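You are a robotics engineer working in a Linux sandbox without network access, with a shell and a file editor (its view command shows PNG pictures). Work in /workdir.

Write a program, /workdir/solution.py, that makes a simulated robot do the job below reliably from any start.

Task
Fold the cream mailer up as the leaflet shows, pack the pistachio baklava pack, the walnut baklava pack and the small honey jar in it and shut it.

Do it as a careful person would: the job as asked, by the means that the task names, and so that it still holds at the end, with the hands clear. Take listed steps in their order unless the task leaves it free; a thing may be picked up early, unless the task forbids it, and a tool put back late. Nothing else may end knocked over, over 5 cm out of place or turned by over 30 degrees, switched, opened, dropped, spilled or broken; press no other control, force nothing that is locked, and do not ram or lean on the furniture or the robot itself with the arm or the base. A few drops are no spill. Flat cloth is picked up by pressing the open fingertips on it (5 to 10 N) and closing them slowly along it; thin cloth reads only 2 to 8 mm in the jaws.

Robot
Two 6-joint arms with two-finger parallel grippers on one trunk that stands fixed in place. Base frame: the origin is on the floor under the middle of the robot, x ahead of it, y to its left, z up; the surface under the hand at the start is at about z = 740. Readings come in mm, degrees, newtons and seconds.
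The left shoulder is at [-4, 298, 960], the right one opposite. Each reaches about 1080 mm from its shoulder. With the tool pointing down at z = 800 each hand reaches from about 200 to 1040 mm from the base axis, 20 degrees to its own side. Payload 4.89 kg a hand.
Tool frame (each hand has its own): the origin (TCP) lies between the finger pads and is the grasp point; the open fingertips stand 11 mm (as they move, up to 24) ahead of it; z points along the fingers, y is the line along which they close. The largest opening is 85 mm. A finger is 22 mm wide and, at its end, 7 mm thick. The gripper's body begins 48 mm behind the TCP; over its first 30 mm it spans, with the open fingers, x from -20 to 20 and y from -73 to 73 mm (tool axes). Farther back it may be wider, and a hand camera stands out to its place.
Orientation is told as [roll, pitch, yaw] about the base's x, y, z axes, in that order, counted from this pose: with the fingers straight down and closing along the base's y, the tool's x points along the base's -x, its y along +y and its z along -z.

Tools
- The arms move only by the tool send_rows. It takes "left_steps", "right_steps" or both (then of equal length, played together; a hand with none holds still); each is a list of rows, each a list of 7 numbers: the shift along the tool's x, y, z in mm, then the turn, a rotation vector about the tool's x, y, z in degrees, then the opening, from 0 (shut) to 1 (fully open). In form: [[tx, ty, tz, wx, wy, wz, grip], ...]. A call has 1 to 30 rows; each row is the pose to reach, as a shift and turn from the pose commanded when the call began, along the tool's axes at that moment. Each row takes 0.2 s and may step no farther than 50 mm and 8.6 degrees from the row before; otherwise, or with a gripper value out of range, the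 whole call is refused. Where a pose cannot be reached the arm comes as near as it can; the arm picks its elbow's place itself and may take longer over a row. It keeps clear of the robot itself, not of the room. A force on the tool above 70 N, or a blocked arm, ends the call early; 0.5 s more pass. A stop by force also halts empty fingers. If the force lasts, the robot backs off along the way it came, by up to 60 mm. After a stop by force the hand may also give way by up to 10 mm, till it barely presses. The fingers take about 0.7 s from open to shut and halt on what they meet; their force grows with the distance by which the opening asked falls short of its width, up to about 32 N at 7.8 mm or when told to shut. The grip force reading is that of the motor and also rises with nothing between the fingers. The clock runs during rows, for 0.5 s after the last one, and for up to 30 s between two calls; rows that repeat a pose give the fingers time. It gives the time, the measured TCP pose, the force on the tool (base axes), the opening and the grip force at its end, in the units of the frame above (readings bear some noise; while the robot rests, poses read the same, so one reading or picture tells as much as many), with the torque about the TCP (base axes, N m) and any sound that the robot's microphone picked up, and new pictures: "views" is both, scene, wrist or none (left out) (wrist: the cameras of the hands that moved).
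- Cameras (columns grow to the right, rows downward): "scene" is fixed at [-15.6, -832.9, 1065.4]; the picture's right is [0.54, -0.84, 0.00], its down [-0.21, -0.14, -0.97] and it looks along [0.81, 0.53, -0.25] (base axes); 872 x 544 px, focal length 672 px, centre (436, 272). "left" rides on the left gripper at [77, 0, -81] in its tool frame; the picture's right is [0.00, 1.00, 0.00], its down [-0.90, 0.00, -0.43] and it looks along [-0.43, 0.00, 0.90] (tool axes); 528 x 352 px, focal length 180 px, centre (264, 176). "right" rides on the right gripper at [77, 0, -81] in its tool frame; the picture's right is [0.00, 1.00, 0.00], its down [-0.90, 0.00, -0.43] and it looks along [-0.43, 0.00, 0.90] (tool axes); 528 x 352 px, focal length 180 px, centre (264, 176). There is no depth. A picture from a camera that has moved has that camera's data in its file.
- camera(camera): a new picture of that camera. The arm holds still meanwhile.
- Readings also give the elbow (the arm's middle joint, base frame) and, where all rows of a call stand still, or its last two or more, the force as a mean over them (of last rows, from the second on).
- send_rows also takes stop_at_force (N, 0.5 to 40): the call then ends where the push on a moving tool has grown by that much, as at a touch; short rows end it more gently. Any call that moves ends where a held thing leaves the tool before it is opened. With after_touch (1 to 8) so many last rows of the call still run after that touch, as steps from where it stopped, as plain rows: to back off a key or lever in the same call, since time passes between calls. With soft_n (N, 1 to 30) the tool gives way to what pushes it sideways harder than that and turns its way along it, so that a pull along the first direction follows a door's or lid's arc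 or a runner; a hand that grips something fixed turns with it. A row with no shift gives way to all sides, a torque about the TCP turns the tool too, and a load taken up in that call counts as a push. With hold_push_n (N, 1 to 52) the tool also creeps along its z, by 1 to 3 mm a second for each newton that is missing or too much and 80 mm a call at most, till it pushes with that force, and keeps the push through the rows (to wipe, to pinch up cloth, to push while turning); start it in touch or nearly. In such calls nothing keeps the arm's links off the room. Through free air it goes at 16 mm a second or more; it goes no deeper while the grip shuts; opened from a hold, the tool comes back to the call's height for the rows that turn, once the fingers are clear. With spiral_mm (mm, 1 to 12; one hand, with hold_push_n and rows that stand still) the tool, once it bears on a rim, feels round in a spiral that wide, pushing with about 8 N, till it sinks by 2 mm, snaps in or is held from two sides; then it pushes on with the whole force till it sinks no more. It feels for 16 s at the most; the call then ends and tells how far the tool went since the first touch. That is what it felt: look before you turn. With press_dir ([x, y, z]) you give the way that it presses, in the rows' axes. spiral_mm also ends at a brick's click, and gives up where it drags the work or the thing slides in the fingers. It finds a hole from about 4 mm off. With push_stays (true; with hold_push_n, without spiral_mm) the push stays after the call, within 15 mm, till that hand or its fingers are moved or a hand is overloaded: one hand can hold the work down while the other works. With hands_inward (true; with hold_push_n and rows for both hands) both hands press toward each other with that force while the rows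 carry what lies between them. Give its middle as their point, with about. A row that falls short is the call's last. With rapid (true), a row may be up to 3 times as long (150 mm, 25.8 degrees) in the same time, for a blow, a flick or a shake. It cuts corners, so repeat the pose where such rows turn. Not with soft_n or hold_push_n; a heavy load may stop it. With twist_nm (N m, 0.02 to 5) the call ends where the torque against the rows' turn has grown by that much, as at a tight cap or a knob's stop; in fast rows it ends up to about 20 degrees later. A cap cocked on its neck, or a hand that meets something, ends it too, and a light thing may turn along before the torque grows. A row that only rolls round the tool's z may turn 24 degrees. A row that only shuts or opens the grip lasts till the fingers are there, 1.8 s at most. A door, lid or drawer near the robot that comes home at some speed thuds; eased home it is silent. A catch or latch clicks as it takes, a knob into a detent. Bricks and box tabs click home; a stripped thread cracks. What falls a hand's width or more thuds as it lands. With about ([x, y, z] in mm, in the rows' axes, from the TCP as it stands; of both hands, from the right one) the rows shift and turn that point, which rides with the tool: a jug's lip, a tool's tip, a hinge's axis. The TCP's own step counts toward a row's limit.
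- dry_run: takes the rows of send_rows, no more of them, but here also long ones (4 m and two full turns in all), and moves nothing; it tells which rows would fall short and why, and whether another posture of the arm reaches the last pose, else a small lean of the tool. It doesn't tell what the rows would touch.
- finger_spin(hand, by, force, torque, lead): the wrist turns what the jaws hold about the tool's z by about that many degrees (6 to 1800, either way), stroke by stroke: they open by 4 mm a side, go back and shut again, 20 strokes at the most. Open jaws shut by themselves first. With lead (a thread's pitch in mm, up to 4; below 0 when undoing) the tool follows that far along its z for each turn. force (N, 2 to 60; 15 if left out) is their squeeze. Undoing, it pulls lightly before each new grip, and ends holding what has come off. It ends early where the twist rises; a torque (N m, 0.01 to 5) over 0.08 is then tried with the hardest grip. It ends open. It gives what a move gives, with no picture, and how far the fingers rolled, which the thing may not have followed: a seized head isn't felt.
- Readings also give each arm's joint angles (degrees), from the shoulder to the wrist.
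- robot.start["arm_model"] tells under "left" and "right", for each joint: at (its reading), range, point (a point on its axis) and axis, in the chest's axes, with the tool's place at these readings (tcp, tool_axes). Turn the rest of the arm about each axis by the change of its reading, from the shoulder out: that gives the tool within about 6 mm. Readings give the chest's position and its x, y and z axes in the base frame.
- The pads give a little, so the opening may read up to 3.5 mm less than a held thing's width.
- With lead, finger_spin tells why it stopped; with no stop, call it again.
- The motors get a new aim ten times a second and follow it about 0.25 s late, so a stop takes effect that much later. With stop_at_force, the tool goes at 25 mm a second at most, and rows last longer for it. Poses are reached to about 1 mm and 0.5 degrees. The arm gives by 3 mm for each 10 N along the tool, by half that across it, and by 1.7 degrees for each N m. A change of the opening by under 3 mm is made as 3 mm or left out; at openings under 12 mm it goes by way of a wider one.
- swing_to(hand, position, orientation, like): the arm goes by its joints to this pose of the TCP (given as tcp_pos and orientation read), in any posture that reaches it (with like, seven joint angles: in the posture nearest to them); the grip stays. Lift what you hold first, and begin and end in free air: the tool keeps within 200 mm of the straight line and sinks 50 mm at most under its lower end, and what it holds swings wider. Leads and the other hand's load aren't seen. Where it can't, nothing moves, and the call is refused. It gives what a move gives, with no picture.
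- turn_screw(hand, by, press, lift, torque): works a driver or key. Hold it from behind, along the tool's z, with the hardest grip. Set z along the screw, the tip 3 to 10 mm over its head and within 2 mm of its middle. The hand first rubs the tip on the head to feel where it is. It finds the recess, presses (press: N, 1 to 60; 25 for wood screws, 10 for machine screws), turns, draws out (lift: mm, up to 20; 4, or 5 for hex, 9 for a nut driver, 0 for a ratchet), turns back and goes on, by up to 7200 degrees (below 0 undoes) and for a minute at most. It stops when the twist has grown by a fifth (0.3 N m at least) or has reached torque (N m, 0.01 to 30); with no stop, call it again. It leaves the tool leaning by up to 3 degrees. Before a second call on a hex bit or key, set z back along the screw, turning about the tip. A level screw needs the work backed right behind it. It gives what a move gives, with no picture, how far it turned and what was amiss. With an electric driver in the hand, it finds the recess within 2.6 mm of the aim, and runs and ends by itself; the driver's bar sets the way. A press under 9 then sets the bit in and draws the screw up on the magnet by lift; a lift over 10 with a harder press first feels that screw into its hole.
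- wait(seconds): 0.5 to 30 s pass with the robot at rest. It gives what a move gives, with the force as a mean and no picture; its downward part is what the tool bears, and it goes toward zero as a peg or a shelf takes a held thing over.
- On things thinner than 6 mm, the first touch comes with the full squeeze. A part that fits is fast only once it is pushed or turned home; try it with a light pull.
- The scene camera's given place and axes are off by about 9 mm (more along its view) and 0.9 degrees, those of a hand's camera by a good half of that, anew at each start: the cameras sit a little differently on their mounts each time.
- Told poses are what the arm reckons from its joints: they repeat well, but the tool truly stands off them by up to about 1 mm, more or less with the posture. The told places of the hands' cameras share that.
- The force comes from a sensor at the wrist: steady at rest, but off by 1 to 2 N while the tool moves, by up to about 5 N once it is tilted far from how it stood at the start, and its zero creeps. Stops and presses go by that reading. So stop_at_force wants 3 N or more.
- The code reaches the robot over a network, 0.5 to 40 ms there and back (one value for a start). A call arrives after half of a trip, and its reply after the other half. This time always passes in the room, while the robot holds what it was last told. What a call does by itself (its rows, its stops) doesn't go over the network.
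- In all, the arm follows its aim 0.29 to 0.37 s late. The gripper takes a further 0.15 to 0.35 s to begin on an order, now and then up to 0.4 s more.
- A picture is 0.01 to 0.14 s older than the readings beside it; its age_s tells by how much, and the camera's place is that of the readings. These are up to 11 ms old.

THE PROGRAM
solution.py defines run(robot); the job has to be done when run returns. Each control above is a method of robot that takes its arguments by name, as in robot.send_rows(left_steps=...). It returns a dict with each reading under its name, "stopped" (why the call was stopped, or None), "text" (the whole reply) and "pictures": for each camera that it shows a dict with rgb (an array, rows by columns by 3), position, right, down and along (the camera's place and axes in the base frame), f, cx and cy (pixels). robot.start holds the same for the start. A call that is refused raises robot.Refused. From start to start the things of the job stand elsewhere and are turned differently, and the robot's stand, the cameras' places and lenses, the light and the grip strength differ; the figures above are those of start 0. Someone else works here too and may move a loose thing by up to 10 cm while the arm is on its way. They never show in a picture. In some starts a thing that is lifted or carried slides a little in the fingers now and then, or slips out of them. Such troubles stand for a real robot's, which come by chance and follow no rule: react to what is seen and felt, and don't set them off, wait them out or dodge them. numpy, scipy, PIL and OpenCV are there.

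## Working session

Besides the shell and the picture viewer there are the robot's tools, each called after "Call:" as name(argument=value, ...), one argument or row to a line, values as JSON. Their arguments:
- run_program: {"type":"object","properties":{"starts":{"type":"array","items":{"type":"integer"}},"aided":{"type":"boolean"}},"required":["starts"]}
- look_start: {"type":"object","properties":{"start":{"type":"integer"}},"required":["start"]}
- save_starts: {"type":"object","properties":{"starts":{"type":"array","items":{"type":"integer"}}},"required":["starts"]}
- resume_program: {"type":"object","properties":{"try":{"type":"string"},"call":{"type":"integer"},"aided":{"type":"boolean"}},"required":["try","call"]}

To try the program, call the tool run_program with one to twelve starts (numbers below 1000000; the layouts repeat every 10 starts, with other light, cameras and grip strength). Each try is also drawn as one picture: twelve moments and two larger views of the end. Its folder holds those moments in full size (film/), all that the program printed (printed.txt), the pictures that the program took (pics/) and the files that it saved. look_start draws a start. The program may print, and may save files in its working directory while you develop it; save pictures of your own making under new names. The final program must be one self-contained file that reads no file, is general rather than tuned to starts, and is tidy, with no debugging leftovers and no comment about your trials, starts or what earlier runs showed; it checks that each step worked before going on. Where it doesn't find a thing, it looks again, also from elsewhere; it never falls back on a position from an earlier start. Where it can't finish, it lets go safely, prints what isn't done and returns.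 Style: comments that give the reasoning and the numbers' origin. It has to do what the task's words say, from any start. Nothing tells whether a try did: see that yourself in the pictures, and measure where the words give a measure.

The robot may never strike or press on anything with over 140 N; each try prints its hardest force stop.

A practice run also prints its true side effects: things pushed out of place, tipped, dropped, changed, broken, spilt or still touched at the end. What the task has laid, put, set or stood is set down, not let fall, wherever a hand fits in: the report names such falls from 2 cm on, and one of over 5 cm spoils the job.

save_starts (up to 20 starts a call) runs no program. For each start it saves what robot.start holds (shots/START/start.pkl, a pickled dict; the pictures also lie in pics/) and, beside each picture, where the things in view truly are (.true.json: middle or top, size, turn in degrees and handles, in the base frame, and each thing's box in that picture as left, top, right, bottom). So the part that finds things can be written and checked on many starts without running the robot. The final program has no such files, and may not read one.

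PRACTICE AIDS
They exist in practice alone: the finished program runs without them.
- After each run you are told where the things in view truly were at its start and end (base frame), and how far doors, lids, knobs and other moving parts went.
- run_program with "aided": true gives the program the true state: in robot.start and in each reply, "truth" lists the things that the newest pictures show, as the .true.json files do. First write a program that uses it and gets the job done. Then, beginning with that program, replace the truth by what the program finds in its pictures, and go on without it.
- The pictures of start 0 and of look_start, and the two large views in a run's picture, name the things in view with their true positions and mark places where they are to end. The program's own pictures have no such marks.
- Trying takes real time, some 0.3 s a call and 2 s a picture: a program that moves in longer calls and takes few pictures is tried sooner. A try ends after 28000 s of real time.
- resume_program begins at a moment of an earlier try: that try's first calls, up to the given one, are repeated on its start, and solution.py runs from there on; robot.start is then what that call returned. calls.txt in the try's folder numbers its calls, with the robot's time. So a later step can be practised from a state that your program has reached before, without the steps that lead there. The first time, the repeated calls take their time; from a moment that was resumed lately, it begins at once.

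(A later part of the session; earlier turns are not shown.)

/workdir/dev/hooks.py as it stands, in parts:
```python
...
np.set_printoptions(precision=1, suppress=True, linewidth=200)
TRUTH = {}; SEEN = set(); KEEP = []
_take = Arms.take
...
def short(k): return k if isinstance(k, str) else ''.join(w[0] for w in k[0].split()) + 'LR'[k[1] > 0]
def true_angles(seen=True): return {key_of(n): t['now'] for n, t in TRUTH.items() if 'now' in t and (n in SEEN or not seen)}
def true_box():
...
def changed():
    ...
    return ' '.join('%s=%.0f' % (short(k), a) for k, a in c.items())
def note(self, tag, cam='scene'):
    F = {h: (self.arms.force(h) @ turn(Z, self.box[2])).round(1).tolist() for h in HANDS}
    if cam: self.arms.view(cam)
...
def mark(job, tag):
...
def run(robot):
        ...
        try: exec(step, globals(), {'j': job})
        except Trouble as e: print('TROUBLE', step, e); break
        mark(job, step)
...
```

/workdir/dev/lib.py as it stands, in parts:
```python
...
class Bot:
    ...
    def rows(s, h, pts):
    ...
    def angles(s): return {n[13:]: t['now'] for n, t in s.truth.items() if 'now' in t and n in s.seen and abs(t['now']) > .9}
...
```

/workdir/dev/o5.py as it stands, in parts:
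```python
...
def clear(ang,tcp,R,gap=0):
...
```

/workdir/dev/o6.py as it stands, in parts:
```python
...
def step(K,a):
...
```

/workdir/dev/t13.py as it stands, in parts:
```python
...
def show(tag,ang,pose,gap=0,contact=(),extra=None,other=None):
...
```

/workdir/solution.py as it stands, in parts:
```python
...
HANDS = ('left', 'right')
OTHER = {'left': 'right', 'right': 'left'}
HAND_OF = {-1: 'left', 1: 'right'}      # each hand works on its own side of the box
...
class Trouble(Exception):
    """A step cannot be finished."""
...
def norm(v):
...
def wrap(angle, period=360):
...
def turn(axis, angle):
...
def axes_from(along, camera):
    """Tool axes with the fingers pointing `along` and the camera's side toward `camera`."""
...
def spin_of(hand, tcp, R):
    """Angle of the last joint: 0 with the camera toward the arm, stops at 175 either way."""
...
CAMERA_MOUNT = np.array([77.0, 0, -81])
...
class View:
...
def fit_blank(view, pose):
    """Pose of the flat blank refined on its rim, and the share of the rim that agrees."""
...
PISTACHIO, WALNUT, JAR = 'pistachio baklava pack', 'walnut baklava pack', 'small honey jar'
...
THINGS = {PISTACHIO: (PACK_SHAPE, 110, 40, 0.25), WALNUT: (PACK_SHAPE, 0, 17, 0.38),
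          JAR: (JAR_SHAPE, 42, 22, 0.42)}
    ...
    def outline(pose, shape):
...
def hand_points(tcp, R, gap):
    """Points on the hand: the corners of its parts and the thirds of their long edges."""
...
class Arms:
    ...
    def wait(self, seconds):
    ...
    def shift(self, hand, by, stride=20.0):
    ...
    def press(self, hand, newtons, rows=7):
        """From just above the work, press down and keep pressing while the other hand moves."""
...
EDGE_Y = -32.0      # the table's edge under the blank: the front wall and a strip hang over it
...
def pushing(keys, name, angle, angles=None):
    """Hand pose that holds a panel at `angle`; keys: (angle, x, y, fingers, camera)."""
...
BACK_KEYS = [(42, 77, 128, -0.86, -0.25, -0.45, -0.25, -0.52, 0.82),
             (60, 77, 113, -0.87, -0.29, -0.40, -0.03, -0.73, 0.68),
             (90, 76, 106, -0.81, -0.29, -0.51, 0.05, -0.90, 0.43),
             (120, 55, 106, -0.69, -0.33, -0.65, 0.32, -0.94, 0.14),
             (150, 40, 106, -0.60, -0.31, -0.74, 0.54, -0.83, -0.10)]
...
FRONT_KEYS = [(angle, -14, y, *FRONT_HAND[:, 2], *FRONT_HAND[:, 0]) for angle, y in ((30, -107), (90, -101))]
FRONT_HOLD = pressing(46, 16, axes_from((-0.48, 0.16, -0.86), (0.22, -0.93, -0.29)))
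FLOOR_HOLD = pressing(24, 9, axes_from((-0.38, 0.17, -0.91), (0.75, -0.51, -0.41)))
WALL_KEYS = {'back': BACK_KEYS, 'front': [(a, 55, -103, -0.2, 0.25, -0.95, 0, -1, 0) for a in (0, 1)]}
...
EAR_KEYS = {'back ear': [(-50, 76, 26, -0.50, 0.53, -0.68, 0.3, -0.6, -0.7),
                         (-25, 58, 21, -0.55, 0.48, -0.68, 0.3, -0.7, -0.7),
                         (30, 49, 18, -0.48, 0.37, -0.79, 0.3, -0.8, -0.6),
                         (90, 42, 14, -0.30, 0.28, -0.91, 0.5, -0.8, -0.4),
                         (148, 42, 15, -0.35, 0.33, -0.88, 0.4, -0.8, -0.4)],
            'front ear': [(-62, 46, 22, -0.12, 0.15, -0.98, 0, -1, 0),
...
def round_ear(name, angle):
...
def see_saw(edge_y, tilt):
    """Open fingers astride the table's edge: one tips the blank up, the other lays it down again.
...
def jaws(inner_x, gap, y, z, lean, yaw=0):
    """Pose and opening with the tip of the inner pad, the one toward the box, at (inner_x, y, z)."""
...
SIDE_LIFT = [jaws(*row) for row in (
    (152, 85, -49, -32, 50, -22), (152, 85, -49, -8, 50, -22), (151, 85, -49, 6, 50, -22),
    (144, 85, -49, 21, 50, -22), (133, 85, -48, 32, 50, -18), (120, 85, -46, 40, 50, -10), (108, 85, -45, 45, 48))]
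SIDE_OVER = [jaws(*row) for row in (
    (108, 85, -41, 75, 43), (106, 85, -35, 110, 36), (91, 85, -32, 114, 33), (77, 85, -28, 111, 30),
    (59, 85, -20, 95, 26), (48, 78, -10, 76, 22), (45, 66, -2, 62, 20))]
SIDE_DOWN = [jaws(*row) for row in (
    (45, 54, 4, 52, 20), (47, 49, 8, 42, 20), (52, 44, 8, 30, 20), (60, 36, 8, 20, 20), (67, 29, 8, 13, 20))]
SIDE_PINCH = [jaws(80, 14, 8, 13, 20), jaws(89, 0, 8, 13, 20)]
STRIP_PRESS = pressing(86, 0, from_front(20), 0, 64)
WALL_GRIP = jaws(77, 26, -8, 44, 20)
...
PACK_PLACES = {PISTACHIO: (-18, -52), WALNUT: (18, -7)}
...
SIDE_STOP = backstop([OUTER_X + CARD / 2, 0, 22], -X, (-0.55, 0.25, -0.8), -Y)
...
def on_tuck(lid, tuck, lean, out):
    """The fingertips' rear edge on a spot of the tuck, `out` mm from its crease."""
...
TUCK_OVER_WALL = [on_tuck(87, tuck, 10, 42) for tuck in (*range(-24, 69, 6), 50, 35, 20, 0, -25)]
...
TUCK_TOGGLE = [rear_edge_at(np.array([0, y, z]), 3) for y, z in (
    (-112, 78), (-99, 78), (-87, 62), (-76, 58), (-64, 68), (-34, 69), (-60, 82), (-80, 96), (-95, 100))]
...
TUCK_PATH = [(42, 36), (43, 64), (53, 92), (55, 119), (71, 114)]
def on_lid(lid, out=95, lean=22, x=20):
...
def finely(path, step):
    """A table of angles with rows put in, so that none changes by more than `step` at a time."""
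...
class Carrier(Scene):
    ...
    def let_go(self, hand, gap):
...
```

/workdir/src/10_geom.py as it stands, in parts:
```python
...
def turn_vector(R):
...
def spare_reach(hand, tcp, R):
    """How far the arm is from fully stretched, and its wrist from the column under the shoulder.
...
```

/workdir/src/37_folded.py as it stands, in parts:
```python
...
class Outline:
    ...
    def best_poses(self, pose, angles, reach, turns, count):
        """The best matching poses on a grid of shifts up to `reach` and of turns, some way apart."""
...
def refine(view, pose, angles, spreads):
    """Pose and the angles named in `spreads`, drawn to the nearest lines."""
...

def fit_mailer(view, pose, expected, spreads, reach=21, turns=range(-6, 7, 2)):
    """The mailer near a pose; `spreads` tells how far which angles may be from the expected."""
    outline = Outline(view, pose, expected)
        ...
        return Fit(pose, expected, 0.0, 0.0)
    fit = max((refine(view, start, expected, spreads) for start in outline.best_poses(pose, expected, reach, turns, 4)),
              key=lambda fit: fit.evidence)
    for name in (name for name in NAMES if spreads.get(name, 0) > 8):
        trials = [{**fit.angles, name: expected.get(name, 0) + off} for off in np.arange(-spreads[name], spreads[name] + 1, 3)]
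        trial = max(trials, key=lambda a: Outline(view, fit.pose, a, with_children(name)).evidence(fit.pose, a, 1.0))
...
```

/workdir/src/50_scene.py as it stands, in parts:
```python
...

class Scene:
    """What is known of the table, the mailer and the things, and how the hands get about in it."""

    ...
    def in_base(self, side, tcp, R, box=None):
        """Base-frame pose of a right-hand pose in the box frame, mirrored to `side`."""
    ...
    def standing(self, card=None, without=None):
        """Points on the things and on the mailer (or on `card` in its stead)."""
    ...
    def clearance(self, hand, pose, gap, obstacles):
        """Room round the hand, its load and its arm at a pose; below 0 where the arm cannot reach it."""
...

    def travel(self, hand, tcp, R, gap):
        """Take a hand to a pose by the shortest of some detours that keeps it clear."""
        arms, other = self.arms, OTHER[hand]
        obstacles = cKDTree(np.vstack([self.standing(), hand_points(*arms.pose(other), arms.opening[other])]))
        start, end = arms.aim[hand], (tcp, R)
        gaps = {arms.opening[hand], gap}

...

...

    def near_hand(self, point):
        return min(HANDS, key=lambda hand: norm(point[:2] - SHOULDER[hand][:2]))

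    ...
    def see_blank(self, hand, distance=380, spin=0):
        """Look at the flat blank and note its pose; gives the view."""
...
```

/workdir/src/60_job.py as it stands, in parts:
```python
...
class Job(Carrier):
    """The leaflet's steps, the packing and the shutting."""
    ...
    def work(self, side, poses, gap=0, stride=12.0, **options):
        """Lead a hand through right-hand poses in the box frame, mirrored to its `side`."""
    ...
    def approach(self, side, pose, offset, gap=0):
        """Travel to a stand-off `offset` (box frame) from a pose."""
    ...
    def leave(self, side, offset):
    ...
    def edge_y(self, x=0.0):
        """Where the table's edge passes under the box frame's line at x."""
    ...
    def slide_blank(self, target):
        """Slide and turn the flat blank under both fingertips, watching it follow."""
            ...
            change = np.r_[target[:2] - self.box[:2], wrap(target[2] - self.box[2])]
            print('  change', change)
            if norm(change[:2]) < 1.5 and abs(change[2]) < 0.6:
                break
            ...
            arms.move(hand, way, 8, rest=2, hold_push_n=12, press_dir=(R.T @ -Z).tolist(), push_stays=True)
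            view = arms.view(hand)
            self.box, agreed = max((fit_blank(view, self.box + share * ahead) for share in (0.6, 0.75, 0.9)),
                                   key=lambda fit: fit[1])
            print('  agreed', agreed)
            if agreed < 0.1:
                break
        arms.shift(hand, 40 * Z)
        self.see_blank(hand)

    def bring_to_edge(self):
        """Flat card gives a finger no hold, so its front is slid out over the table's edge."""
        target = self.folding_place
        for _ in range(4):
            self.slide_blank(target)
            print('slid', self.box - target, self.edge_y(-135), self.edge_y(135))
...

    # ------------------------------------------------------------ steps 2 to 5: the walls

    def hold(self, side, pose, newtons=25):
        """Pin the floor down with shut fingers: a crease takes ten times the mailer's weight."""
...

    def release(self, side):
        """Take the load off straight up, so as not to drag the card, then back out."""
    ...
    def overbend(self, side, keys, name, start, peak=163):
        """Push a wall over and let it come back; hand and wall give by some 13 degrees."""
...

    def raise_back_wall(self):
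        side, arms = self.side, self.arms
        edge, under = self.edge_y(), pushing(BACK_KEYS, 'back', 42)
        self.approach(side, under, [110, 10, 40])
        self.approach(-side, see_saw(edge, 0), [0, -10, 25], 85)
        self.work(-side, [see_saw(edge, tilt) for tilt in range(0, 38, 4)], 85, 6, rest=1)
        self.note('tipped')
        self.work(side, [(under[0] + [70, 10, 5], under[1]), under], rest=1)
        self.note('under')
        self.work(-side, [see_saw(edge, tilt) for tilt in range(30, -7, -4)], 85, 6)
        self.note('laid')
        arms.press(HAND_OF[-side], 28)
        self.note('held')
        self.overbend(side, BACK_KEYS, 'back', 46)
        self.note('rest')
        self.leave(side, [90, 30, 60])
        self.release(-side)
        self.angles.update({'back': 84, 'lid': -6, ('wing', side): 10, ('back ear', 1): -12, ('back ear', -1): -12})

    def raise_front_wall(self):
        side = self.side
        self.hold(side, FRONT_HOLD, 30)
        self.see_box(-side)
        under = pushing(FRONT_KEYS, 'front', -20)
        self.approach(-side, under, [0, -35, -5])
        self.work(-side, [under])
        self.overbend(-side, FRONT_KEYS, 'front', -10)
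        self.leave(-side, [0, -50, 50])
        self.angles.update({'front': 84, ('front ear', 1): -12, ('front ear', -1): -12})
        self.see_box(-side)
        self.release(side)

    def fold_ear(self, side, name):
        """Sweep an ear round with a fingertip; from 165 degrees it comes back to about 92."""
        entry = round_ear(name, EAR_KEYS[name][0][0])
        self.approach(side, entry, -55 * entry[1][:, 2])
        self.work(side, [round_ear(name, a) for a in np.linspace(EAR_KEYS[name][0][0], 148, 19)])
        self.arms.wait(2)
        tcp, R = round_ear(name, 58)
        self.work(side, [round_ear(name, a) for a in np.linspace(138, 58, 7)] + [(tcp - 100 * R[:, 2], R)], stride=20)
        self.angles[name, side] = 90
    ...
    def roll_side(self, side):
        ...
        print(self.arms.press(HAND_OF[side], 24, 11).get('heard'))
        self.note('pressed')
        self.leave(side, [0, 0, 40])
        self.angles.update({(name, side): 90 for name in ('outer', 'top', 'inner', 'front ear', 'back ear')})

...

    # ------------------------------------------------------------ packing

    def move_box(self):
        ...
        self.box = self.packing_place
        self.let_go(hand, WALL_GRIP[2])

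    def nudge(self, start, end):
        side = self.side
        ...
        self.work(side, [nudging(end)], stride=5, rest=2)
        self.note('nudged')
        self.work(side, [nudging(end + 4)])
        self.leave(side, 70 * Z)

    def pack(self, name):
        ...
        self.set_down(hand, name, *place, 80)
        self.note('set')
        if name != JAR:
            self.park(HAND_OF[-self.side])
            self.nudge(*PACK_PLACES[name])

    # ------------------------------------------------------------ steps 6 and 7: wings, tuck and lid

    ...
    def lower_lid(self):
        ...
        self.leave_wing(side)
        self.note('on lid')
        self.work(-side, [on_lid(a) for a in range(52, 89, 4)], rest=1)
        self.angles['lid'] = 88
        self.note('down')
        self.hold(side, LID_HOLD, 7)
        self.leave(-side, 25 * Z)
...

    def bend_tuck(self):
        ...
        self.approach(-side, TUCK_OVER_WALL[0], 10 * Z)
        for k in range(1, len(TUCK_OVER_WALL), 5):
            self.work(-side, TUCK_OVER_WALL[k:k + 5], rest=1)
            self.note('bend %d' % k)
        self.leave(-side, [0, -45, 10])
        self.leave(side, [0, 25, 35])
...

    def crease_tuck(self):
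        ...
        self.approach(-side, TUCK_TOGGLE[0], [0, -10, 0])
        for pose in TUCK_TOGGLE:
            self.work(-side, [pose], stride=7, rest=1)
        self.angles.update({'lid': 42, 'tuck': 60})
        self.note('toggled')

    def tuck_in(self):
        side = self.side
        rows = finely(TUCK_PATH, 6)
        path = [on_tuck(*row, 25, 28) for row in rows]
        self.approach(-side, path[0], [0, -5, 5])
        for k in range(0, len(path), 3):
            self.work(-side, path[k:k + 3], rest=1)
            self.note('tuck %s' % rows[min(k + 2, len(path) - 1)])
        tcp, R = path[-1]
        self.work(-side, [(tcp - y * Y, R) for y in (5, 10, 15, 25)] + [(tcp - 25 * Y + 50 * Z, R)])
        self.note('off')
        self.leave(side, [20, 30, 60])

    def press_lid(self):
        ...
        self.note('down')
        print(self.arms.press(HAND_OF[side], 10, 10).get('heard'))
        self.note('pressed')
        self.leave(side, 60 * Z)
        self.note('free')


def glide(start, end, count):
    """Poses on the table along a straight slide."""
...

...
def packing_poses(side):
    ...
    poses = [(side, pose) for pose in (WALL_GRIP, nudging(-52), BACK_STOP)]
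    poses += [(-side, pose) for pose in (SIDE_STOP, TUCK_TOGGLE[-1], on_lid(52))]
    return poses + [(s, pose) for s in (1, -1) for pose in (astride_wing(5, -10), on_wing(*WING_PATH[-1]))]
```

```bash
cd /workdir; python3 - <<'E'
p='src/37_folded.py'; s=open(p).read()
s=s.replace('''def fit_mailer(view, pose, expected, spreads, reach=21, turns=range(-6, 7, 2)):
    """The mailer near a pose; `spreads` tells how far which angles may be from the expected."""''','''def fit_mailer(view, pose, expected, spreads, reach=120, turns=range(-30, 31, 3)):
    """The mailer within `reach` of a pose; `spreads` tells how far which angles may be from the expected."""''')
s=s.replace('''    fit = max((refine(view, start, expected, spreads) for start in outline.best_poses(pose, expected, reach, turns, 4)),
              key=lambda fit: fit.evidence)''','''    starts = [pose] + outline.best_poses(pose, expected, reach, turns, 4)
    fit = max((refine(view, start, expected, spreads) for start in starts), key=lambda fit: fit.evidence)''')
s=s.replace("trials = [{**fit.angles, name: expected.get(name, 0) + off} for off in np.arange(-spreads[name], spreads[name] + 1, 3)]","trials = [{**fit.angles, name: expected[name] + off} for off in np.arange(-spreads[name], 25, 3)]")
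s=s.replace("`spreads` tells how far which angles may be from the expected.","`spreads` tells how far which angles may fall short.")
open(p,'w').write(s)

p='src/50_scene.py'; s=open(p).read()
s=s.replace('''    def travel(self, hand, tcp, R, gap):
        """Take a hand to a pose by the shortest of some detours that keeps it clear."""
        arms, other = self.arms, OTHER[hand]
        obstacles = cKDTree(np.vstack([self.standing(), hand_points(*arms.pose(other), arms.opening[other])]))
''','''    def obstacles(self, hand):
        other = OTHER[hand]
        return cKDTree(np.vstack([self.standing(), hand_points(*self.arms.pose(other), self.arms.opening[other])]))

    def travel(self, hand, tcp, R, gap):
        """Take a hand to a pose by the shortest of some detours that keeps it clear."""
        arms, obstacles = self.arms, self.obstacles(hand)
''')
s=s.replace('''    def near_hand(self, point):''','''    def spreads(self, doubted=()):
        """The creases that are free to move, and by how much they may fall short of what is noted."""
        rolled = [s for s in HAND_OF if self.angles.get(('inner', s), 0) > 70]
        locked = [(name, s) for s in rolled for name in ('outer', 'top', 'inner', 'front ear', 'back ear')]
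        locked += ['back', 'front'] if len(rolled) == 2 else []
        return {name: max(angle + 10, 30) if name in doubted else 8 for name, angle in self.angles.items()
                if name in doubted or name not in locked}

    def see_box(self, side, *doubted):
        """Look at the partly folded mailer from a front corner; note its pose and its folds."""
        hand = HAND_OF[side]
        for eye in EYES:
            R = axes_from([20, 10, 35] - eye, -Z) @ turn(Y, 18)
            pose = self.in_base(side, eye - R @ CAMERA_MOUNT, R)
            if self.clearance(hand, pose, 85, self.obstacles(hand)) < 15 or abs(spin_of(hand, *pose)) > 170:
                continue
            self.travel(hand, *pose, 85)
            view = self.arms.view(hand)
            fit = fit_mailer(view, self.box, self.angles, self.spreads(doubted))
            self.keep(hand, view, fit, doubted)     # dev
            if fit.match > 0.38:
                self.box, self.angles = fit.pose, dict(fit.angles)
                return view
        raise Trouble('the mailer is lost from sight')

    def near_hand(self, point):''')
s=s.replace('''class Scene:''','''# Camera places in the box frame, from which the floor, the walls and the lid all show.
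EYES = np.array([(190, -170, 220), (130, -200, 230), (230, -110, 240), (90, -170, 300), (240, -220, 300)], float)


class Scene:''')
open(p,'w').write(s)

p='src/60_job.py'; s=open(p).read()
s=s.replace('''            view = arms.view(hand)
            self.box, agreed = max((fit_blank(view, self.box + share * ahead) for share in (0.6, 0.75, 0.9)),
                                   key=lambda fit: fit[1])
            print('  agreed', agreed)
            if agreed < 0.1:
                break
        arms.shift(hand, 40 * Z)
        self.see_blank(hand)
''','''            view = arms.view(hand)
            if self.angles:
                self.box, _, _, agreed = fit_mailer(view, self.box + 0.75 * ahead, self.angles, self.spreads(), 9, [0])
            else:
                self.box, agreed = max((fit_blank(view, self.box + share * ahead) for share in (0.6, 0.75, 0.9)),
                                       key=lambda fit: fit[1])
            if agreed < 0.1:
                break
        arms.shift(hand, 40 * Z)
        if self.angles:
            self.see_box(side)
        else:
            self.see_blank(hand)
''').replace("            print('  change', change)\n","")
a=s.index("    def bring_to_edge"); b=s.index("    # ------------------------------------------------------------ steps 2 to 5")
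s=s[:a]+'''    def bring_to_edge(self, nearer=4, farther=4):
        """Flat card gives a finger no hold, so its front is slid out over the table's edge."""
        for _ in range(5):
            off = [self.edge_y(x) - EDGE_Y for x in (-150, 150)]
            print('edge', off)      # dev
            if -nearer < min(off) and max(off) < farther and norm((self.box - self.folding_place)[:2]) < 25:
                return
            self.slide_blank(self.folding_place)
        raise Trouble("the mailer is not at the table's edge")

'''+s[b:]
a=s.index("    def raise_back_wall"); b=s.index("    # ------------------------------------------------------------ packing")
s=s[:a]+'''    def raise_back_wall(self):
        side, arms = self.side, self.arms
        self.bring_to_edge()
        edge, under = self.edge_y(), pushing(BACK_KEYS, 'back', 42)
        self.approach(side, under, [110, 10, 40])
        self.approach(-side, see_saw(edge, 0), [0, -10, 25], 85)
        self.work(-side, [see_saw(edge, tilt) for tilt in range(0, 38, 4)], 85, 6, rest=1)
        self.work(side, [(under[0] + [70, 10, 5], under[1]), under], rest=1)
        self.work(-side, [see_saw(edge, tilt) for tilt in range(30, -7, -4)], 85, 6)
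        arms.press(HAND_OF[-side], 28)
        self.note('held')
        self.overbend(side, BACK_KEYS, 'back', 46)
        self.leave(side, [90, 30, 60])
        self.release(-side)
        self.angles.update({'back': 85, 'lid': -8, 'tuck': 0, ('wing', side): 8, ('wing', -side): 0,
                            ('back ear', 1): -17, ('back ear', -1): -17})
        self.see_box(side, 'back')
        return self.angles['back'] > 72

    def raise_front_wall(self):
        side = self.side
        self.bring_to_edge(9, 9)
        self.hold(side, FRONT_HOLD, 30)
        self.see_box(-side)
        under = pushing(FRONT_KEYS, 'front', -20)
        self.approach(-side, under, [0, -35, -5])
        self.work(-side, [under])
        self.overbend(-side, FRONT_KEYS, 'front', -10)
        self.leave(-side, [0, -50, 50])
        self.angles.update({'front': 86, ('front ear', 1): -27, ('front ear', -1): -27})
        self.see_box(-side, 'front')
        self.release(side)
        return self.angles['front'] > 72

    def fold_ear(self, side, name):
        """Sweep an ear round with a fingertip; from 165 degrees it comes back to about 92."""
        entry = round_ear(name, EAR_KEYS[name][0][0])
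        self.approach(side, entry, -55 * entry[1][:, 2])
        self.work(side, [round_ear(name, a) for a in np.linspace(EAR_KEYS[name][0][0], 148, 19)])
        self.arms.wait(2)
        tcp, R = round_ear(name, 58)
        self.work(side, [round_ear(name, a) for a in np.linspace(138, 58, 7)] + [(tcp - 100 * R[:, 2], R)], stride=20)
        self.angles[name, side] = 91
        self.see_box(side, (name, side))
        return self.angles[name, side] > 65

    def right_wall(self, side, name):
        """A crease stays wherever it is left within some 15 degrees, so a push sets a wall upright."""
        way = [pushing(WALL_KEYS[name], name, a) for a in (58, 70, 80, 88, 95)]
        away = [90, 30, 60] if name == 'back' else [0, -15, 50]
        self.approach(side, way[0], away)
        self.work(side, way, rest=2)
        self.work(side, way[-2::-1])
        self.leave(side, away)
        self.angles[name] = 89

    def roll_side(self, side):
        """Raise a side wall, roll it over the ears and press it till both its tabs click."""
        self.approach(side, SIDE_LIFT[0], [-10, -35, 10], 85)
        self.work(side, SIDE_LIFT + SIDE_OVER + SIDE_DOWN, stride=8)
        self.work(side, SIDE_PINCH, stride=3, rest=4)
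        self.note('pinched %.1f' % self.arms.gap(HAND_OF[side]))
        tcp, R, gap = jaws(75, 30, 8, 13, 20)
        self.work(side, [(tcp, R)], gap, rest=2)
        self.work(side, [(tcp - 85 * R[:, 2], R, gap), (STRIP_PRESS[0] + 10 * Z, STRIP_PRESS[1]), STRIP_PRESS], stride=20)
        print(self.arms.press(HAND_OF[side], 24, 11).get('heard'))
        self.leave(side, [0, 0, 40])
        self.angles.update({(name, side): 90 for name in ('outer', 'top', 'inner', 'front ear', 'back ear')})
        self.see_box(side)
        return True

    def fold_up(self):
        side = self.side
        insist('the back wall does not stand', self.raise_back_wall)
        self.mark('back')       # dev
        insist('the front wall does not stand', self.raise_front_wall)
        self.mark('front')      # dev
        for s in (-side, side):
            self.hold(-s, FLOOR_HOLD, 32)
            self.see_box(s)
            for name in EAR_KEYS:
                insist(f'a {name} is not folded in', self.fold_ear, s, name)
            if s != side:
                self.release(-s)
        self.mark('ears')       # dev
        for name in WALL_KEYS:
            self.right_wall(side, name)
        self.see_box(side)
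        self.mark('righted')    # dev
        self.roll_side(side)
        self.release(-side)
        self.mark('rolled1')    # dev
        self.hold(side, FLOOR_HOLD, 32)
        self.see_box(-side)
        self.roll_side(-side)
        self.release(side)

'''+s[b:]
s=s.replace('''        self.let_go(hand, WALL_GRIP[2])
''','''        self.let_go(hand, WALL_GRIP[2])
        self.see_box(self.side)
''').replace('''            self.nudge(*PACK_PLACES[name])
''','''            self.nudge(*PACK_PLACES[name])
        self.see_box(self.side)
''').replace("        self.note('nudged')\n","").replace("        self.note('set')\n","")
s=s.replace('''        for k in range(1, len(TUCK_OVER_WALL), 5):
            self.work(-side, TUCK_OVER_WALL[k:k + 5], rest=1)
            self.note('bend %d' % k)
''','''        self.work(-side, TUCK_OVER_WALL[:16], rest=3)
        self.note('bend')
        self.work(-side, TUCK_OVER_WALL[16:], rest=1)
''').replace("        self.note('down')\n        self.hold","        self.hold").replace("        self.note('on lid')\n","")
s=s.replace('''        for pose in TUCK_TOGGLE:
            self.work(-side, [pose], stride=7, rest=1)
''','''        self.work(-side, TUCK_TOGGLE[:6], stride=5, rest=5)
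        self.note('toggle')
        self.work(-side, TUCK_TOGGLE[6:], stride=7)
''').replace('''        for k in range(0, len(path), 3):
            self.work(-side, path[k:k + 3], rest=1)
            self.note('tuck %s' % rows[min(k + 2, len(path) - 1)])
''','''        self.work(-side, path, stride=4, rest=1)
        self.note('tucked')
''').replace('''        rows = finely(TUCK_PATH, 6)
        path = [on_tuck(*row, 25, 28) for row in rows]''','''        path = [on_tuck(*row, 25, 28) for row in finely(TUCK_PATH, 6)]''')
s=s.replace("        self.note('off')\n","").replace("        self.note('down')\n","").replace("        self.note('pressed')\n","")
s=s.replace('''        print(self.arms.press(HAND_OF[side], 10, 10).get('heard'))
        self.leave(side, 60 * Z)
        self.note('free')
''','''        self.arms.press(HAND_OF[side], 10, 10)
        self.leave(side, 60 * Z)
        self.angles.update({'lid': 90, 'tuck': 90})
        self.see_box(self.side)
''')
s=s.replace('''def glide(''','''def insist(failure, step, *arguments):
    """Try a step, which tells whether it worked, up to three times."""
    if not any(step(*arguments) for _ in range(3)):
        raise Trouble(failure)


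def glide(''')
s=s.replace("(SIDE_STOP, TUCK_TOGGLE[-1], on_lid(52))","(TUCK_TOGGLE[5], on_tuck(*TUCK_PATH[1], 25, 28), on_lid(48))")
open(p,'w').write(s)
E
cat > dev/extra.py <<'E'
def keep(self, hand, v, fit, doubted):
    tb = true_box() if TRUTH else None
    KEEP.append(dict(camera=hand, picture=v.picture, hands={h: (*self.arms.pose(h), self.arms.gap(h)) for h in HANDS}, fix=self.arms.fix[hand], box=self.box.copy(), angles=dict(self.angles), tbox=tb, tang=true_angles(False), seen=list(true_angles()), edge=self.edge, things={n: TRUTH.get(n) for n in THINGS}, doubted=doubted, spreads=self.spreads(doubted), fit=tuple(fit)))
    def off(a, b): d = a - b; d[2] = wrap(d[2]); d[:2] = d[:2] @ turn(Z, b[2])[:2, :2]; return d
    T = true_angles()
    print('see', len(KEEP) - 1, hand[0], 'm %.2f' % fit.match, 'moved', off(fit.pose, self.box).round(), *(['err', off(fit.pose, tb).round(), ' '.join('%s%+.0f' % (short(n), fit.angles[n] - T[n]) for n in self.spreads(doubted) if n in T and abs(fit.angles[n] - T[n]) > 5), '|', changed()] if TRUTH else [' '.join('%s=%.0f' % (short(n), fit.angles[n]) for n in self.spreads(doubted) if abs(fit.angles[n] - self.angles[n]) > 3)]))
Job.keep = keep
Job.mark = mark
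E
cat > dev/steps.sh <<'E'
START="survey choose_places put_things_ready"
FOLD="fold_up move_box"
PACK="j.pack(PISTACHIO) j.pack(WALNUT) j.pack(JAR)"
SHUT="fold_wings lower_lid bend_tuck crease_tuck tuck_in press_lid"
ALL="$START $FOLD $PACK $SHUT"
E
sed -i "s/        except Trouble as e: print('TROUBLE', step, e); break/        except Trouble as e: print('TROUBLE', step, e); break\n        except Exception: import traceback; print(traceback.format_exc()); break/" dev/hooks.py
sed -i "s/^def note(self, tag, cam='scene'):/def note(self, tag, cam='scene'):\n    cam = cam if TRUTH else None/" dev/hooks.py
. dev/steps.sh; python3 dev/mk.py $ALL; python3 -m pyflakes solution.py 2>/dev/null | head; sed -n 1,14p dev/t14.py; python3 dev/t14.py 2>&1 | cut -c1-170 | tail -50
```

```text
exec(open('/workdir/dev/load.py').read())
class R0: start=None
for s in range(10):
    st,th=shot(s); R0.start=st; j=Job(R0); j.box=tp(th['cream mailer']); j.things={n:tp(th[n]) for n in THINGS}
    j.edge=np.array([585,-277,-135.]) if j.box[1]<0 else np.array([660,270,-90.])
    j.bare=lambda p:True
    t=time.time(); print('layout',s); j.choose_places(); print('   t',round(time.time()-t,1))
    for n in THINGS:
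        r=j.readiness(n,j.things[n]); line='   %s %.0f'%(n[:4],r)
        if r<=12:
            pose,goal=j.ready_place(n); w=best_way(j.ways_on_table(n,j.things[n]),goal)
            line+=' -> %s box %s | %s %.0f later %.0f'%(pose,relative(j.folding_place,on_table(pose,0*Z))[:2],w[1],w[0],j.readiness(n,pose)); j.things[n]=pose
        print(line)
    print('   t',round(time.time()-t,1))
   smal 68
   t 1.1
layout 4
place (array([ 630.6, -276.6, -135. ]), 1) (24.367244285718925, np.float64(0.9326039910494877))
place (array([ 703.9, -321.6, -105. ]), 1) (29.631248040677065, 40)
   t 0.8
   pist -1 -> [ 687.2 -616.   -17.4] box [200. 280.] | right 52 later 70
   waln -9 -> [ 475.1 -630.2  -26.9] box [360. 140.] | right 11 later 70
   smal -1 -> [ 588.2 -658.5  -24.3] box [300. 240.] | right 70 later 68
   t 1.4
layout 5
place (array([ 636.2, -271.1, -135. ]), 1) (23.01823006839595, np.float64(25.576429668993367))
place (array([ 695.3, -330.2, -105. ]), 1) (29.152383480346316, 40)
   t 0.8
   pist -8 -> [ 607.9 -667.   -24.3] box [300. 260.] | right 63 later 70
   waln -6 -> [ 438.2 -667.   -33.2] box [420. 140.] | right 34 later 70
   smal 68
   t 1.1
layout 6
place (array([692., 158., -90.]), -1) (53.727685815495875, np.float64(11.098048289390338))
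place (array([736.5, 158. , -90. ]), -1) (97.79479135842655, 40)
   t 1.3
   pist 66
   waln 68
   smal -1 -> [ 732.  -122.   -38.9] box [280.  40.] | right 70 later 65
   t 1.8
layout 7
place (array([692., 209., -90.]), -1) (42.06775873029426, np.float64(25.367930786447953))
place (array([736.5, 209. , -90. ]), -1) (92.87276856859057, 40)
   t 1.4
   pist 68
   waln 66
   smal 68
   t 1.5
layout 8
place (array([ 628. , -279.3, -135. ]), 1) (24.983393934391984, np.float64(34.10164761998842))
place (array([ 701.2, -324.2, -105. ]), 1) (29.501400667774192, 40)
   t 0.9
   pist -9 -> [ 472.4 -604.5  -24.1] box [340. 120.] | right 17 later 70
   waln -13 -> [ 543.1 -731.8  -32.8] box [380. 260.] | right 61 later 70
   smal 68
   t 1.2
layout 9
place (array([692., 271., -90.]), -1) (24.407759560863383, np.float64(20.4144216169067))
place (array([736.5, 231. , -90. ]), -1) (77.97571072769313, 40)
   t 1.3
   pist 67
   waln 69
   smal 68
   t 1.4
```

Call:
run_program(
  starts=[6,0],
  aided=true,
)

```text
start 6: the program ran to its end; ended at 69 s after 40 calls; force stops 0; side effects: none; picture: runs/045_start6/film.png
truly, at the start (base frame, mm): cream mailer middle [781.0, 328.0, 741.0], turned -118.0 degrees; pistachio baklava pack middle [862.0, 684.0, 754.0], turned 170.0 degrees; cream mailer inside top [785.0, 326.0, 743.0], turned -118.0 degrees; walnut baklava pack middle [806.0, 579.0, 754.0], turned 102.0 degrees; small honey jar middle [786.0, -65.0, 756.0], turned 94.0 degrees; cream mailer front wall middle [705.0, 369.0, 742.0], turned to 0.0 degrees (shut 90.0, open 0.0); cream mailer left front ear middle [760.0, 470.0, 742.0], turned to -0.0 degrees (shut 90.0, open 0.0); cream mailer right front ear middle [651.0, 267.0, 741.0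], turned to -0.0 degrees (shut 90.0, open 0.0); cream mailer right inner wall middle [691.0, 159.0, 741.0], turned to 0.0 degrees (shut 90.0, open 0.0); cream mailer right wall top middle [707.0, 189.0, 741.0], turned to 0.0 degrees (shut 90.0, open 0.0); cream mailer left outer wall middle [840.0, 437.0, 741.0], turned to -0.0 degrees (shut 90.0, open 0.0); cream mailer right outer wall middle [723.0, 219.0, 741.0], turned to -0.0 degrees (shut 90.0, open 0.0); cream mailer left wall top middle [856.0, 467.0, 741.0], turned to 0.0 degrees (shut 90.0, open 0.0); cream mailer left inner wall middle [871.0, 496.0, 741.0], turned to 0.0 degrees (shut 90.0, open 0.0); cream mailer right back ear middle [802.0, 186.0, 741.0], turned to 0.0 degrees (shut 90.0, open 0.0)
truly, at the end (base frame, mm): cream mailer middle [693.0, 157.0, 742.0], turned -90.0 degrees; pistachio baklava pack middle [862.0, 684.0, 754.0], turned 170.0 degrees; cream mailer inside top [697.0, 157.0, 743.0], turned -90.0 degrees; walnut baklava pack middle [803.0, 580.0, 754.0], turned 99.0 degrees; small honey jar middle [786.0, -65.0, 756.0], turned 94.0 degrees; cream mailer front wall middle [607.0, 157.0, 742.0], turned to 0.1 degrees (shut 90.0, open 0.0); cream mailer right front ear middle [608.0, 42.0, 742.0], turned to 0.0 degrees (shut 90.0, open 0.0); cream mailer left front ear middle [608.0, 272.0, 742.0], turned to 0.0 degrees (shut 90.0, open 0.0); cream mailer right outer wall middle [693.0, 33.0, 741.0], turned to -0.0 degrees (shut 90.0, open 0.0); cream mailer left back ear middle [779.0, 272.0, 742.0], turned to 0.1 degrees (shut 90.0, open 0.0); cream mailer left outer wall middle [694.0, 281.0, 742.0], turned to 0.0 degrees (shut 90.0, open 0.0); cream mailer left lid wing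 middle [867.0, 261.0, 742.0], turned to 0.1 degrees (shut 90.0, open 0.0); cream mailer back wall middle [781.0, 157.0, 741.0], turned to -0.0 degrees (shut 90.0, open 0.0); cream mailer left inner wall middle [694.0, 348.0, 742.0], turned to 0.1 degrees (shut 90.0, open 0.0); cream mailer right wall top middle [693.0, -1.0, 742.0], turned to 0.0 degrees (shut 90.0, open 0.0); cream mailer left wall top middle [694.0, 315.0, 742.0], turned to -0.1 degrees (shut 90.0, open 0.0)
truly, parts that move: cream mailer front wall turns from 90 (shut) to 0 (open) degrees: 0 at the start, 0 to 0.1 on the way, 0.1 at the end; cream mailer left front ear turns from 90 (shut) to 0 (open) degrees: -0 at the start, -0 to -0 on the way, 0 at the end; cream mailer right front ear turns from 90 (shut) to 0 (open) degrees: -0 at the start, -0 to -0 on the way, 0 at the end; cream mailer right inner wall turns from 90 (shut) to 0 (open) degrees: 0 at the start, 0 to 0 on the way, 0 at the end; cream mailer right wall top turns from 90 (shut) to 0 (open) degrees: 0 at the start, 0 to 0 on the way, 0 at the end; cream mailer left outer wall turns from 90 (shut) to 0 (open) degrees: -0 at the start, -0 to -0 on the way, 0 at the end; cream mailer right outer wall turns from 90 (shut) to 0 (open) degrees: -0 at the start, -0 to -0 on the way, -0 at the end; cream mailer left wall top turns from 90 (shut) to 0 (open) degrees: 0 at the start, -0.1 to 0 on the way, -0.1 at the end
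place (array([693.6, 157.5, -90.1]), -1) (51.2873817929061, np.float64(12.712805134435046))
place (array([738.1, 157.3, -90.1]), -1) (95.7437636445112, 40)
ready? pistachio baklava pack 66.23191185272732
ready? walnut baklava pack 68.47562668136071
ready? small honey jar 53.142006139677676
edge [np.float64(-184.64284804568194), np.float64(-23.103391995702893)]
edge [np.float64(-0.6977315821865773), np.float64(0.3923642664377489)]
TROUBLE j.fold_up() the right hand does not get where it should

start 0: the program ran to its end; ended at 454 s after 207 calls; force stops 0; side effects: none; picture: runs/045_start0/film.png
truly, at the start (base frame, mm): cream mailer middle [703.0, -388.0, 741.0], turned -131.0 degrees; pistachio baklava pack middle [865.0, -105.0, 754.0], turned -60.0 degrees; cream mailer inside top [706.0, -390.0, 743.0], turned -131.0 degrees; walnut baklava pack middle [1039.0, -184.0, 754.0], turned -22.0 degrees; small honey jar middle [434.0, -520.0, 756.0], turned 113.0 degrees; cream mailer right inner wall middle [579.0, -533.0, 741.0], turned to 0.0 degrees (shut 90.0, open 0.0); cream mailer right front ear middle [563.0, -419.0, 741.0], turned to -0.0 degrees (shut 90.0, open 0.0); cream mailer right wall top middle [600.0, -508.0, 741.0], turned to 0.0 degrees (shut 90.0, open 0.0); cream mailer right outer wall middle [623.0, -482.0, 741.0], turned to -0.0 degrees (shut 90.0, open 0.0); cream mailer right back ear middle [693.0, -531.0, 741.0], turned to 0.0 degrees (shut 90.0, open 0.0); cream mailer front wall middle [638.0, -331.0, 741.0], turned to 0.0 degrees (shut 90.0, open 0.0); cream mailer left front ear middle [713.0, -245.0, 741.0], turned to -0.0 degrees (shut 90.0, open 0.0)
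truly, at the end (base frame, mm): cream mailer middle [695.0, -334.0, 741.0], turned -105.0 degrees; pistachio baklava pack middle [865.0, -105.0, 754.0], turned -60.0 degrees; cream mailer inside top [699.0, -335.0, 743.0], turned -105.0 degrees; walnut baklava pack middle [657.0, -642.0, 754.0], turned -21.0 degrees; small honey jar middle [434.0, -520.0, 756.0], turned 113.0 degrees; cream mailer right wall top middle [671.0, -421.0, 802.0], turned to 93.0 degrees (shut 90.0, open 0.0); cream mailer right lid wing middle [727.0, -451.0, 858.0], turned to 8.5 degrees (shut 90.0, open 0.0); cream mailer right outer wall middle [670.0, -424.0, 772.0], turned to 89.6 degrees (shut 90.0, open 0.0); cream mailer right inner wall middle [672.0, -417.0, 772.0], turned to 86.3 degrees (shut 90.0, open 0.0); cream mailer tuck flap middle [770.0, -354.0, 938.0], turned to -0.0 degrees (shut 90.0, open 0.0); cream mailer front wall middle [640.0, -319.0, 772.0], turned to 89.8 degrees (shut 90.0, open 0.0); cream mailer lid middle [758.0, -351.0, 857.0], turned to -8.0 degrees (shut 90.0, open 0.0); cream mailer back wall middle [749.0, -349.0, 772.0], turned to 89.4 degrees (shut 90.0, open 0.0); cream mailer left wall top middle [718.0, -247.0, 802.0], turned to 93.5 degrees (shut 90.0, open 0.0); cream mailer left inner wall middle [717.0, -251.0, 772.0], turned to 85.8 degrees (shut 90.0, open 0.0); cream mailer left lid wing middle [785.0, -250.0, 857.0], turned to 0.0 degrees (shut 90.0, open 0.0)
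truly, parts that move: cream mailer right inner wall turns from 90 (shut) to 0 (open) degrees: 0 at the start, -0.1 to 110.4 on the way, 86.3 at the end; cream mailer right front ear turns from 90 (shut) to 0 (open) degrees: -0 at the start, -43.4 to 164.2 on the way, 89.5 at the end; cream mailer right wall top turns from 90 (shut) to 0 (open) degrees: 0 at the start, -0.1 to 97 on the way, 93 at the end; cream mailer right outer wall turns from 90 (shut) to 0 (open) degrees: -0 at the start, -0 to 90.5 on the way, 89.6 at the end; cream mailer right back ear turns from 90 (shut) to 0 (open) degrees: 0 at the start, -26.7 to 158.9 on the way, 89.5 at the end; cream mailer front wall turns from 90 (shut) to 0 (open) degrees: 0 at the start, 0 to 150.7 on the way, 89.8 at the end; cream mailer left front ear turns from 90 (shut) to 0 (open) degrees: -0 at the start, -43.4 to 163.6 on the way, 89.5 at the end; cream mailer right lid wing turns from 90 (shut) to 0 (open) degrees: 0 at the start, 0 to 22.8 on the way, 8.5 at the end
7022754992468
ready? small honey jar 68.34470177592368
edge [np.float64(-117.42723211921333), np.float64(-139.9880253408693)]
   ! stopped in row 3 (right hand): the held thing left the tool; the commanded pose is now the measured one
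edge [np.float64(-9.668785591645438), np.float64(4.866390989070993)]
edge [np.float64(1.9478408573727641), np.float64(3.6285511253257603)]
held L 1.7 1.7 26.2 R -0.4 0.9 0.7 | [ 0. -8.  2.] 11 wR=23 back=17 lid=6
  peak L -1.9 -2.0 28.0 R 4.0 5.0 18.6 | [ -2. -10.   2.]  beR=-27 wR=9 back=146 beL=-27 lid=-21
   ! stopped in row 5 (left hand): the held thing left the tool; the commanded pose is now the measured one
see 0 r m 0.66 moved [ -1. -12.   0.] err [-1.  1. -1.]  | beR=-12 back=84 lid=-8
edge [np.float64(14.87222250222889), np.float64(15.567113751005401)]
   ! stopped in row 3 (right hand): the held thing left the tool; the commanded pose is now the measured one
see 1 r m 0.67 moved [-0. -4. -0.] err [-1.  1. -0.]  | back=82
edge [np.float64(4.668132340726704), np.float64(3.0679218606284273)]
see 2 l m 0.61 moved [ 1. -2.  0.] err [ 1. -1. -0.]  | beL=-12
  peak L -1.2 -5.9 10.8 R 1.2 0.6 30.7 | [-1.  4. -1.]  feR=-43 front=151 feL=-43
see 3 l m 0.58 moved [-1.  3. -1.] err [ 1. -1. -0.] feR-6 | feR=-22 front=89 feL=-22
see 4 l m 0.60 moved [ 1. -0.  0.] err [ 1. -1.  0.]  | 
see 5 l m 0.57 moved [-2.  0.  0.] err [-1. -0.  0.]  | back=76 beL=89
see 6 l m 0.60 moved [ 1. -0. -0.] err [-0. -1. -0.]  | front=82 feL=92
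see 7 r m 0.63 moved [0. 2. 0.] err [-0.  1. -0.]  | 
see 8 r m 0.62 moved [-0.  1. -0.] err [ 0.  1. -0.]  | beR=89
see 9 r m 0.61 moved [-0.  1. -0.] err [-0.  2. -0.]  | feR=94
see 10 r m 0.64 moved [-0.  1. -0.] err [-0.  1. -0.]  | front=90 back=85
   ! stopped in row 20 (right hand): the held thing left the tool; the commanded pose is now the measured one
pinched 9.4 L 1.0 -3.4 32.4 R 2.5 -1.0 4.1 | [ 0. -1.  0.]  iR=110 tR=70 feR=90 oR=90
   ! heard: click, click
click, click
see 11 r m 0.60 moved [0. 1. 0.] err [-0.  2.  0.]  | iR=85 tR=94 back=88
see 12 l m 0.60 moved [-0. -4.  0.] err [ 1. -1. -1.]  | 
pinched 9.4 L -3.5 -4.4 6.0 R 0.4 -0.6 31.5 | [-2.  1.  0.]  feL=90 oL=90 tL=71 iL=109
   ! heard: click, click
click, click
see 13 l m 0.55 moved [-1.  1. -1.] err [ 1. -0. -1.]  | back=89 tL=94 iL=86
see 14 r m 0.58 moved [-0.  0.  1.] err [ 0.  0. -0.]  | iR=86 tR=93
  pick pistachio baklava pack right 46.570255231723785 [ 0.3 -0.5 -0.8]
TROUBLE j.pack(PISTACHIO) the right hand finds no free way
```

```bash
cd /workdir; python3 - <<'E'
p='dev/hooks.py'; s=open(p).read()
s=s.replace("TRUTH = {}; SEEN","_print = print\ndef print(*a, **k):\n    with open('log.txt', 'a') as f: _print(*a, **k, file=f)\n    if str(a[0]).startswith(('TROUBLE', 'Traceback', 'Not done', 'Done')): _print(*a, **k)\nTRUTH = {}; SEEN")
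open(p,'w').write(s)
E
sed -i "s/print('edge', off) /print('edge', np.array(off))/" src/60_job.py; tail -5 runs/045_start6/calls.txt | cut -c1-250; ls runs/045_start6; cut -c1-40 runs/045_start0/marks.txt; tail -1 runs/045_start6/marks.txt; head -12 runs/045_start0/printed.txt
```

```text
36 61.3 s send_rows
37 61.4 s camera
38 65.0 s send_rows
39 67.7 s send_rows
40 68.5 s send_rows
calls.txt
film
film.png
marks.txt
pics
printed.txt
solution.py
j.survey()|29.9|{'box': [704.41, -387.56
j.choose_places()|31.8|{'box': [704.41, 
j.put_things_ready()|56.8|{'box': [704.4
back|157.2|{'box': [612.69, -276.6, -135
front|223.8|{'box': [619.53, -287.47, -1
ears|318.8|{'box': [622.23, -290.2, -136
righted|347.9|{'box': [622.82, -290.39, 
rolled1|384.8|{'box': [623.27, -290.94, 
j.fold_up()|429.2|{'box': [622.34, -288.
j.move_box()|452.3|{'box': [695.17, -334
j.put_things_ready()|38.9|{'box': [781.65, 327.23, -118.45], 'angles': {}, 'edge': [662.02, 327.82, -90.15], 'side': -1, 'things': {'pistachio baklava pack': [865.1, 683.3, 170.3], 'walnut baklava pack': [806.3, 578.1, 98.3], 'small honey jar': [786.7, -68.0, 0.0]}, 'fix': {'left': [1.53, -0.25, 10.74, -0.3, -0.24, -0.2], 'right': [-3.51, -3.0, -2.87, -0.11, -0.36, 0.21], 'scene': [0.0, 0.0, 0.0, 0.0, 0.0, 0.0]}, 'places': [[693.59, 157.46, -90.15], [738.09, 157.34, -90.15]], 'opening': {'left': 85.0, 'right': 85.0}}
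place (array([ 622. , -288.8, -135.7]), 1) (20.297165000952674, 40)
place (array([ 694.7, -334.6, -105.7]), 1) (25.80634959828751, 40)
ready? pistachio baklava pack 47.57749375430493
ready? walnut baklava pack -28.329993894179566
  to [ 660.2 -642.8  -20.4] [220. 280.   0.]
  pick walnut baklava pack right 10.498763391361766 [ 0.5 -0.2 -0.8]
  seen (array([1041.6, -184.4,  158.3]), np.float64(0.9443768122357733)) [ 1.5  0.9 -3. ]
  gap 44.1 18.7
   ! stopped in row 7 (right hand): the force on the tool changed by as much as was asked; the commanded pose now lies on the row's line, as far along as the tool got
  down [-0.1  0.1  0.7] [ 0.2 -0.6  1.4]
ready? walnut baklava pack 69.77022754992468
ready? small honey jar 68.34470177592368
```

View /workdir/runs/045_start6/film.png

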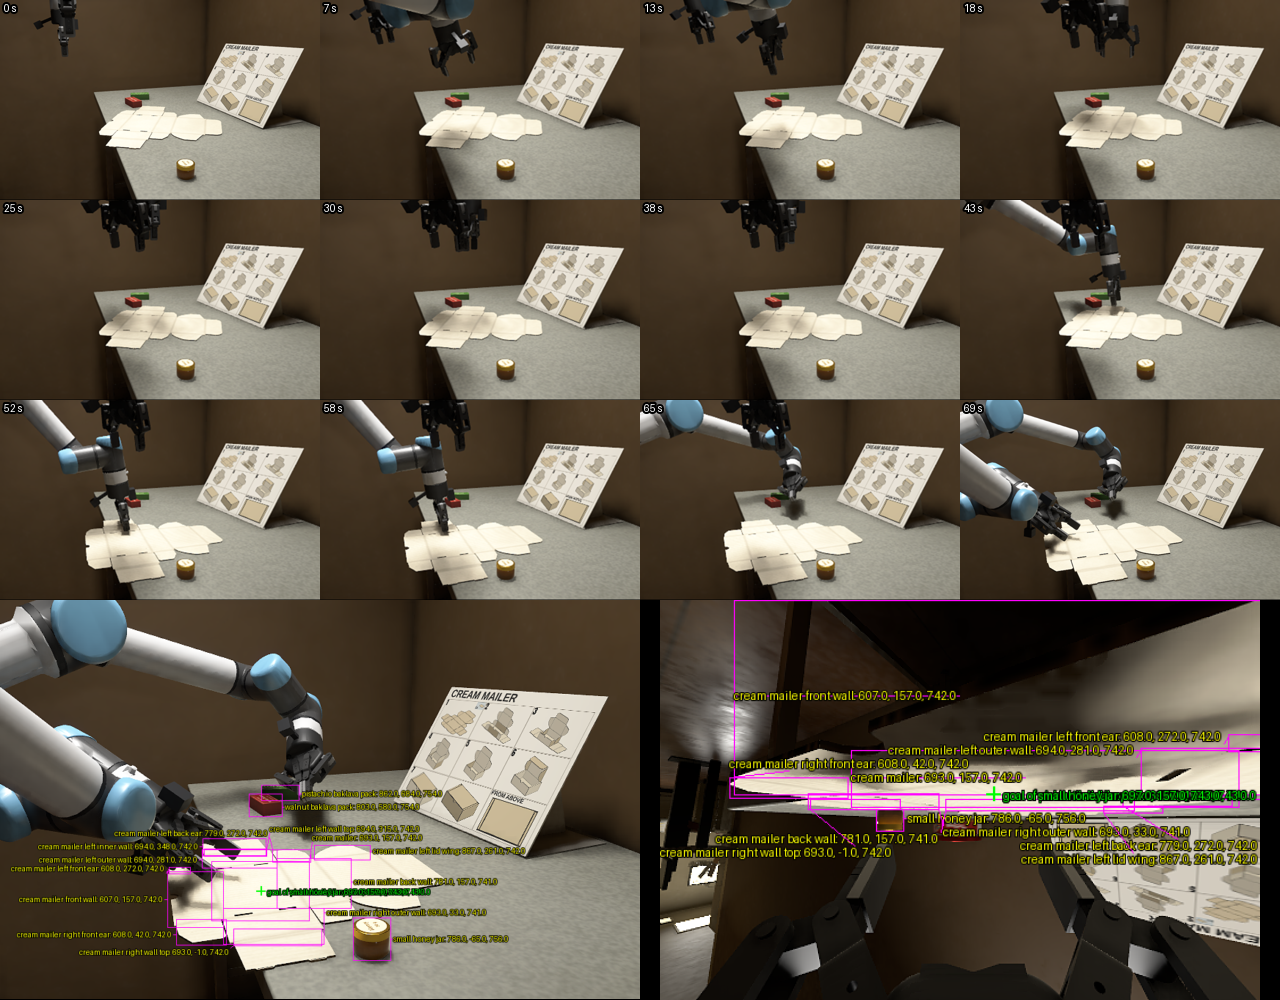

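```bash
cd /workdir; cat >> dev/extra.py <<'E'
def dry(j, h, q, Q, tag=''):
    a = j.arms; p0, R0 = a.pose(h)
    t = a.robot.dry_run(**{h + '_steps': [np.r_[R0.T @ (q - p0), turn_vector(R0.T @ Q), 0].tolist()]})['text']
    _print(tag, 'spare', round(spare_reach(h, q, Q)), 'spin', round(spin_of(h, q, Q)), 'ok' if 'every row' in t else t[:420])
def why(j):
    j.box = np.array([693.6, 157.5, -90.1]); a = j.arms
    _print(a.readings['right_joint angles'], a.readings['text'][:300])
    p = see_saw(-32, 0); q, Q = j.in_base(1, p[0] + [0, -10, 25], p[1]); _print(q - a.pose('right')[0], turn_vector(Q.T @ a.pose('right')[1])); dry(j, 'right', q, Q)
E
python3 dev/mk.py 045_start6:put_things "why(j)"
```

```text
resume 045_start6 call 23
```

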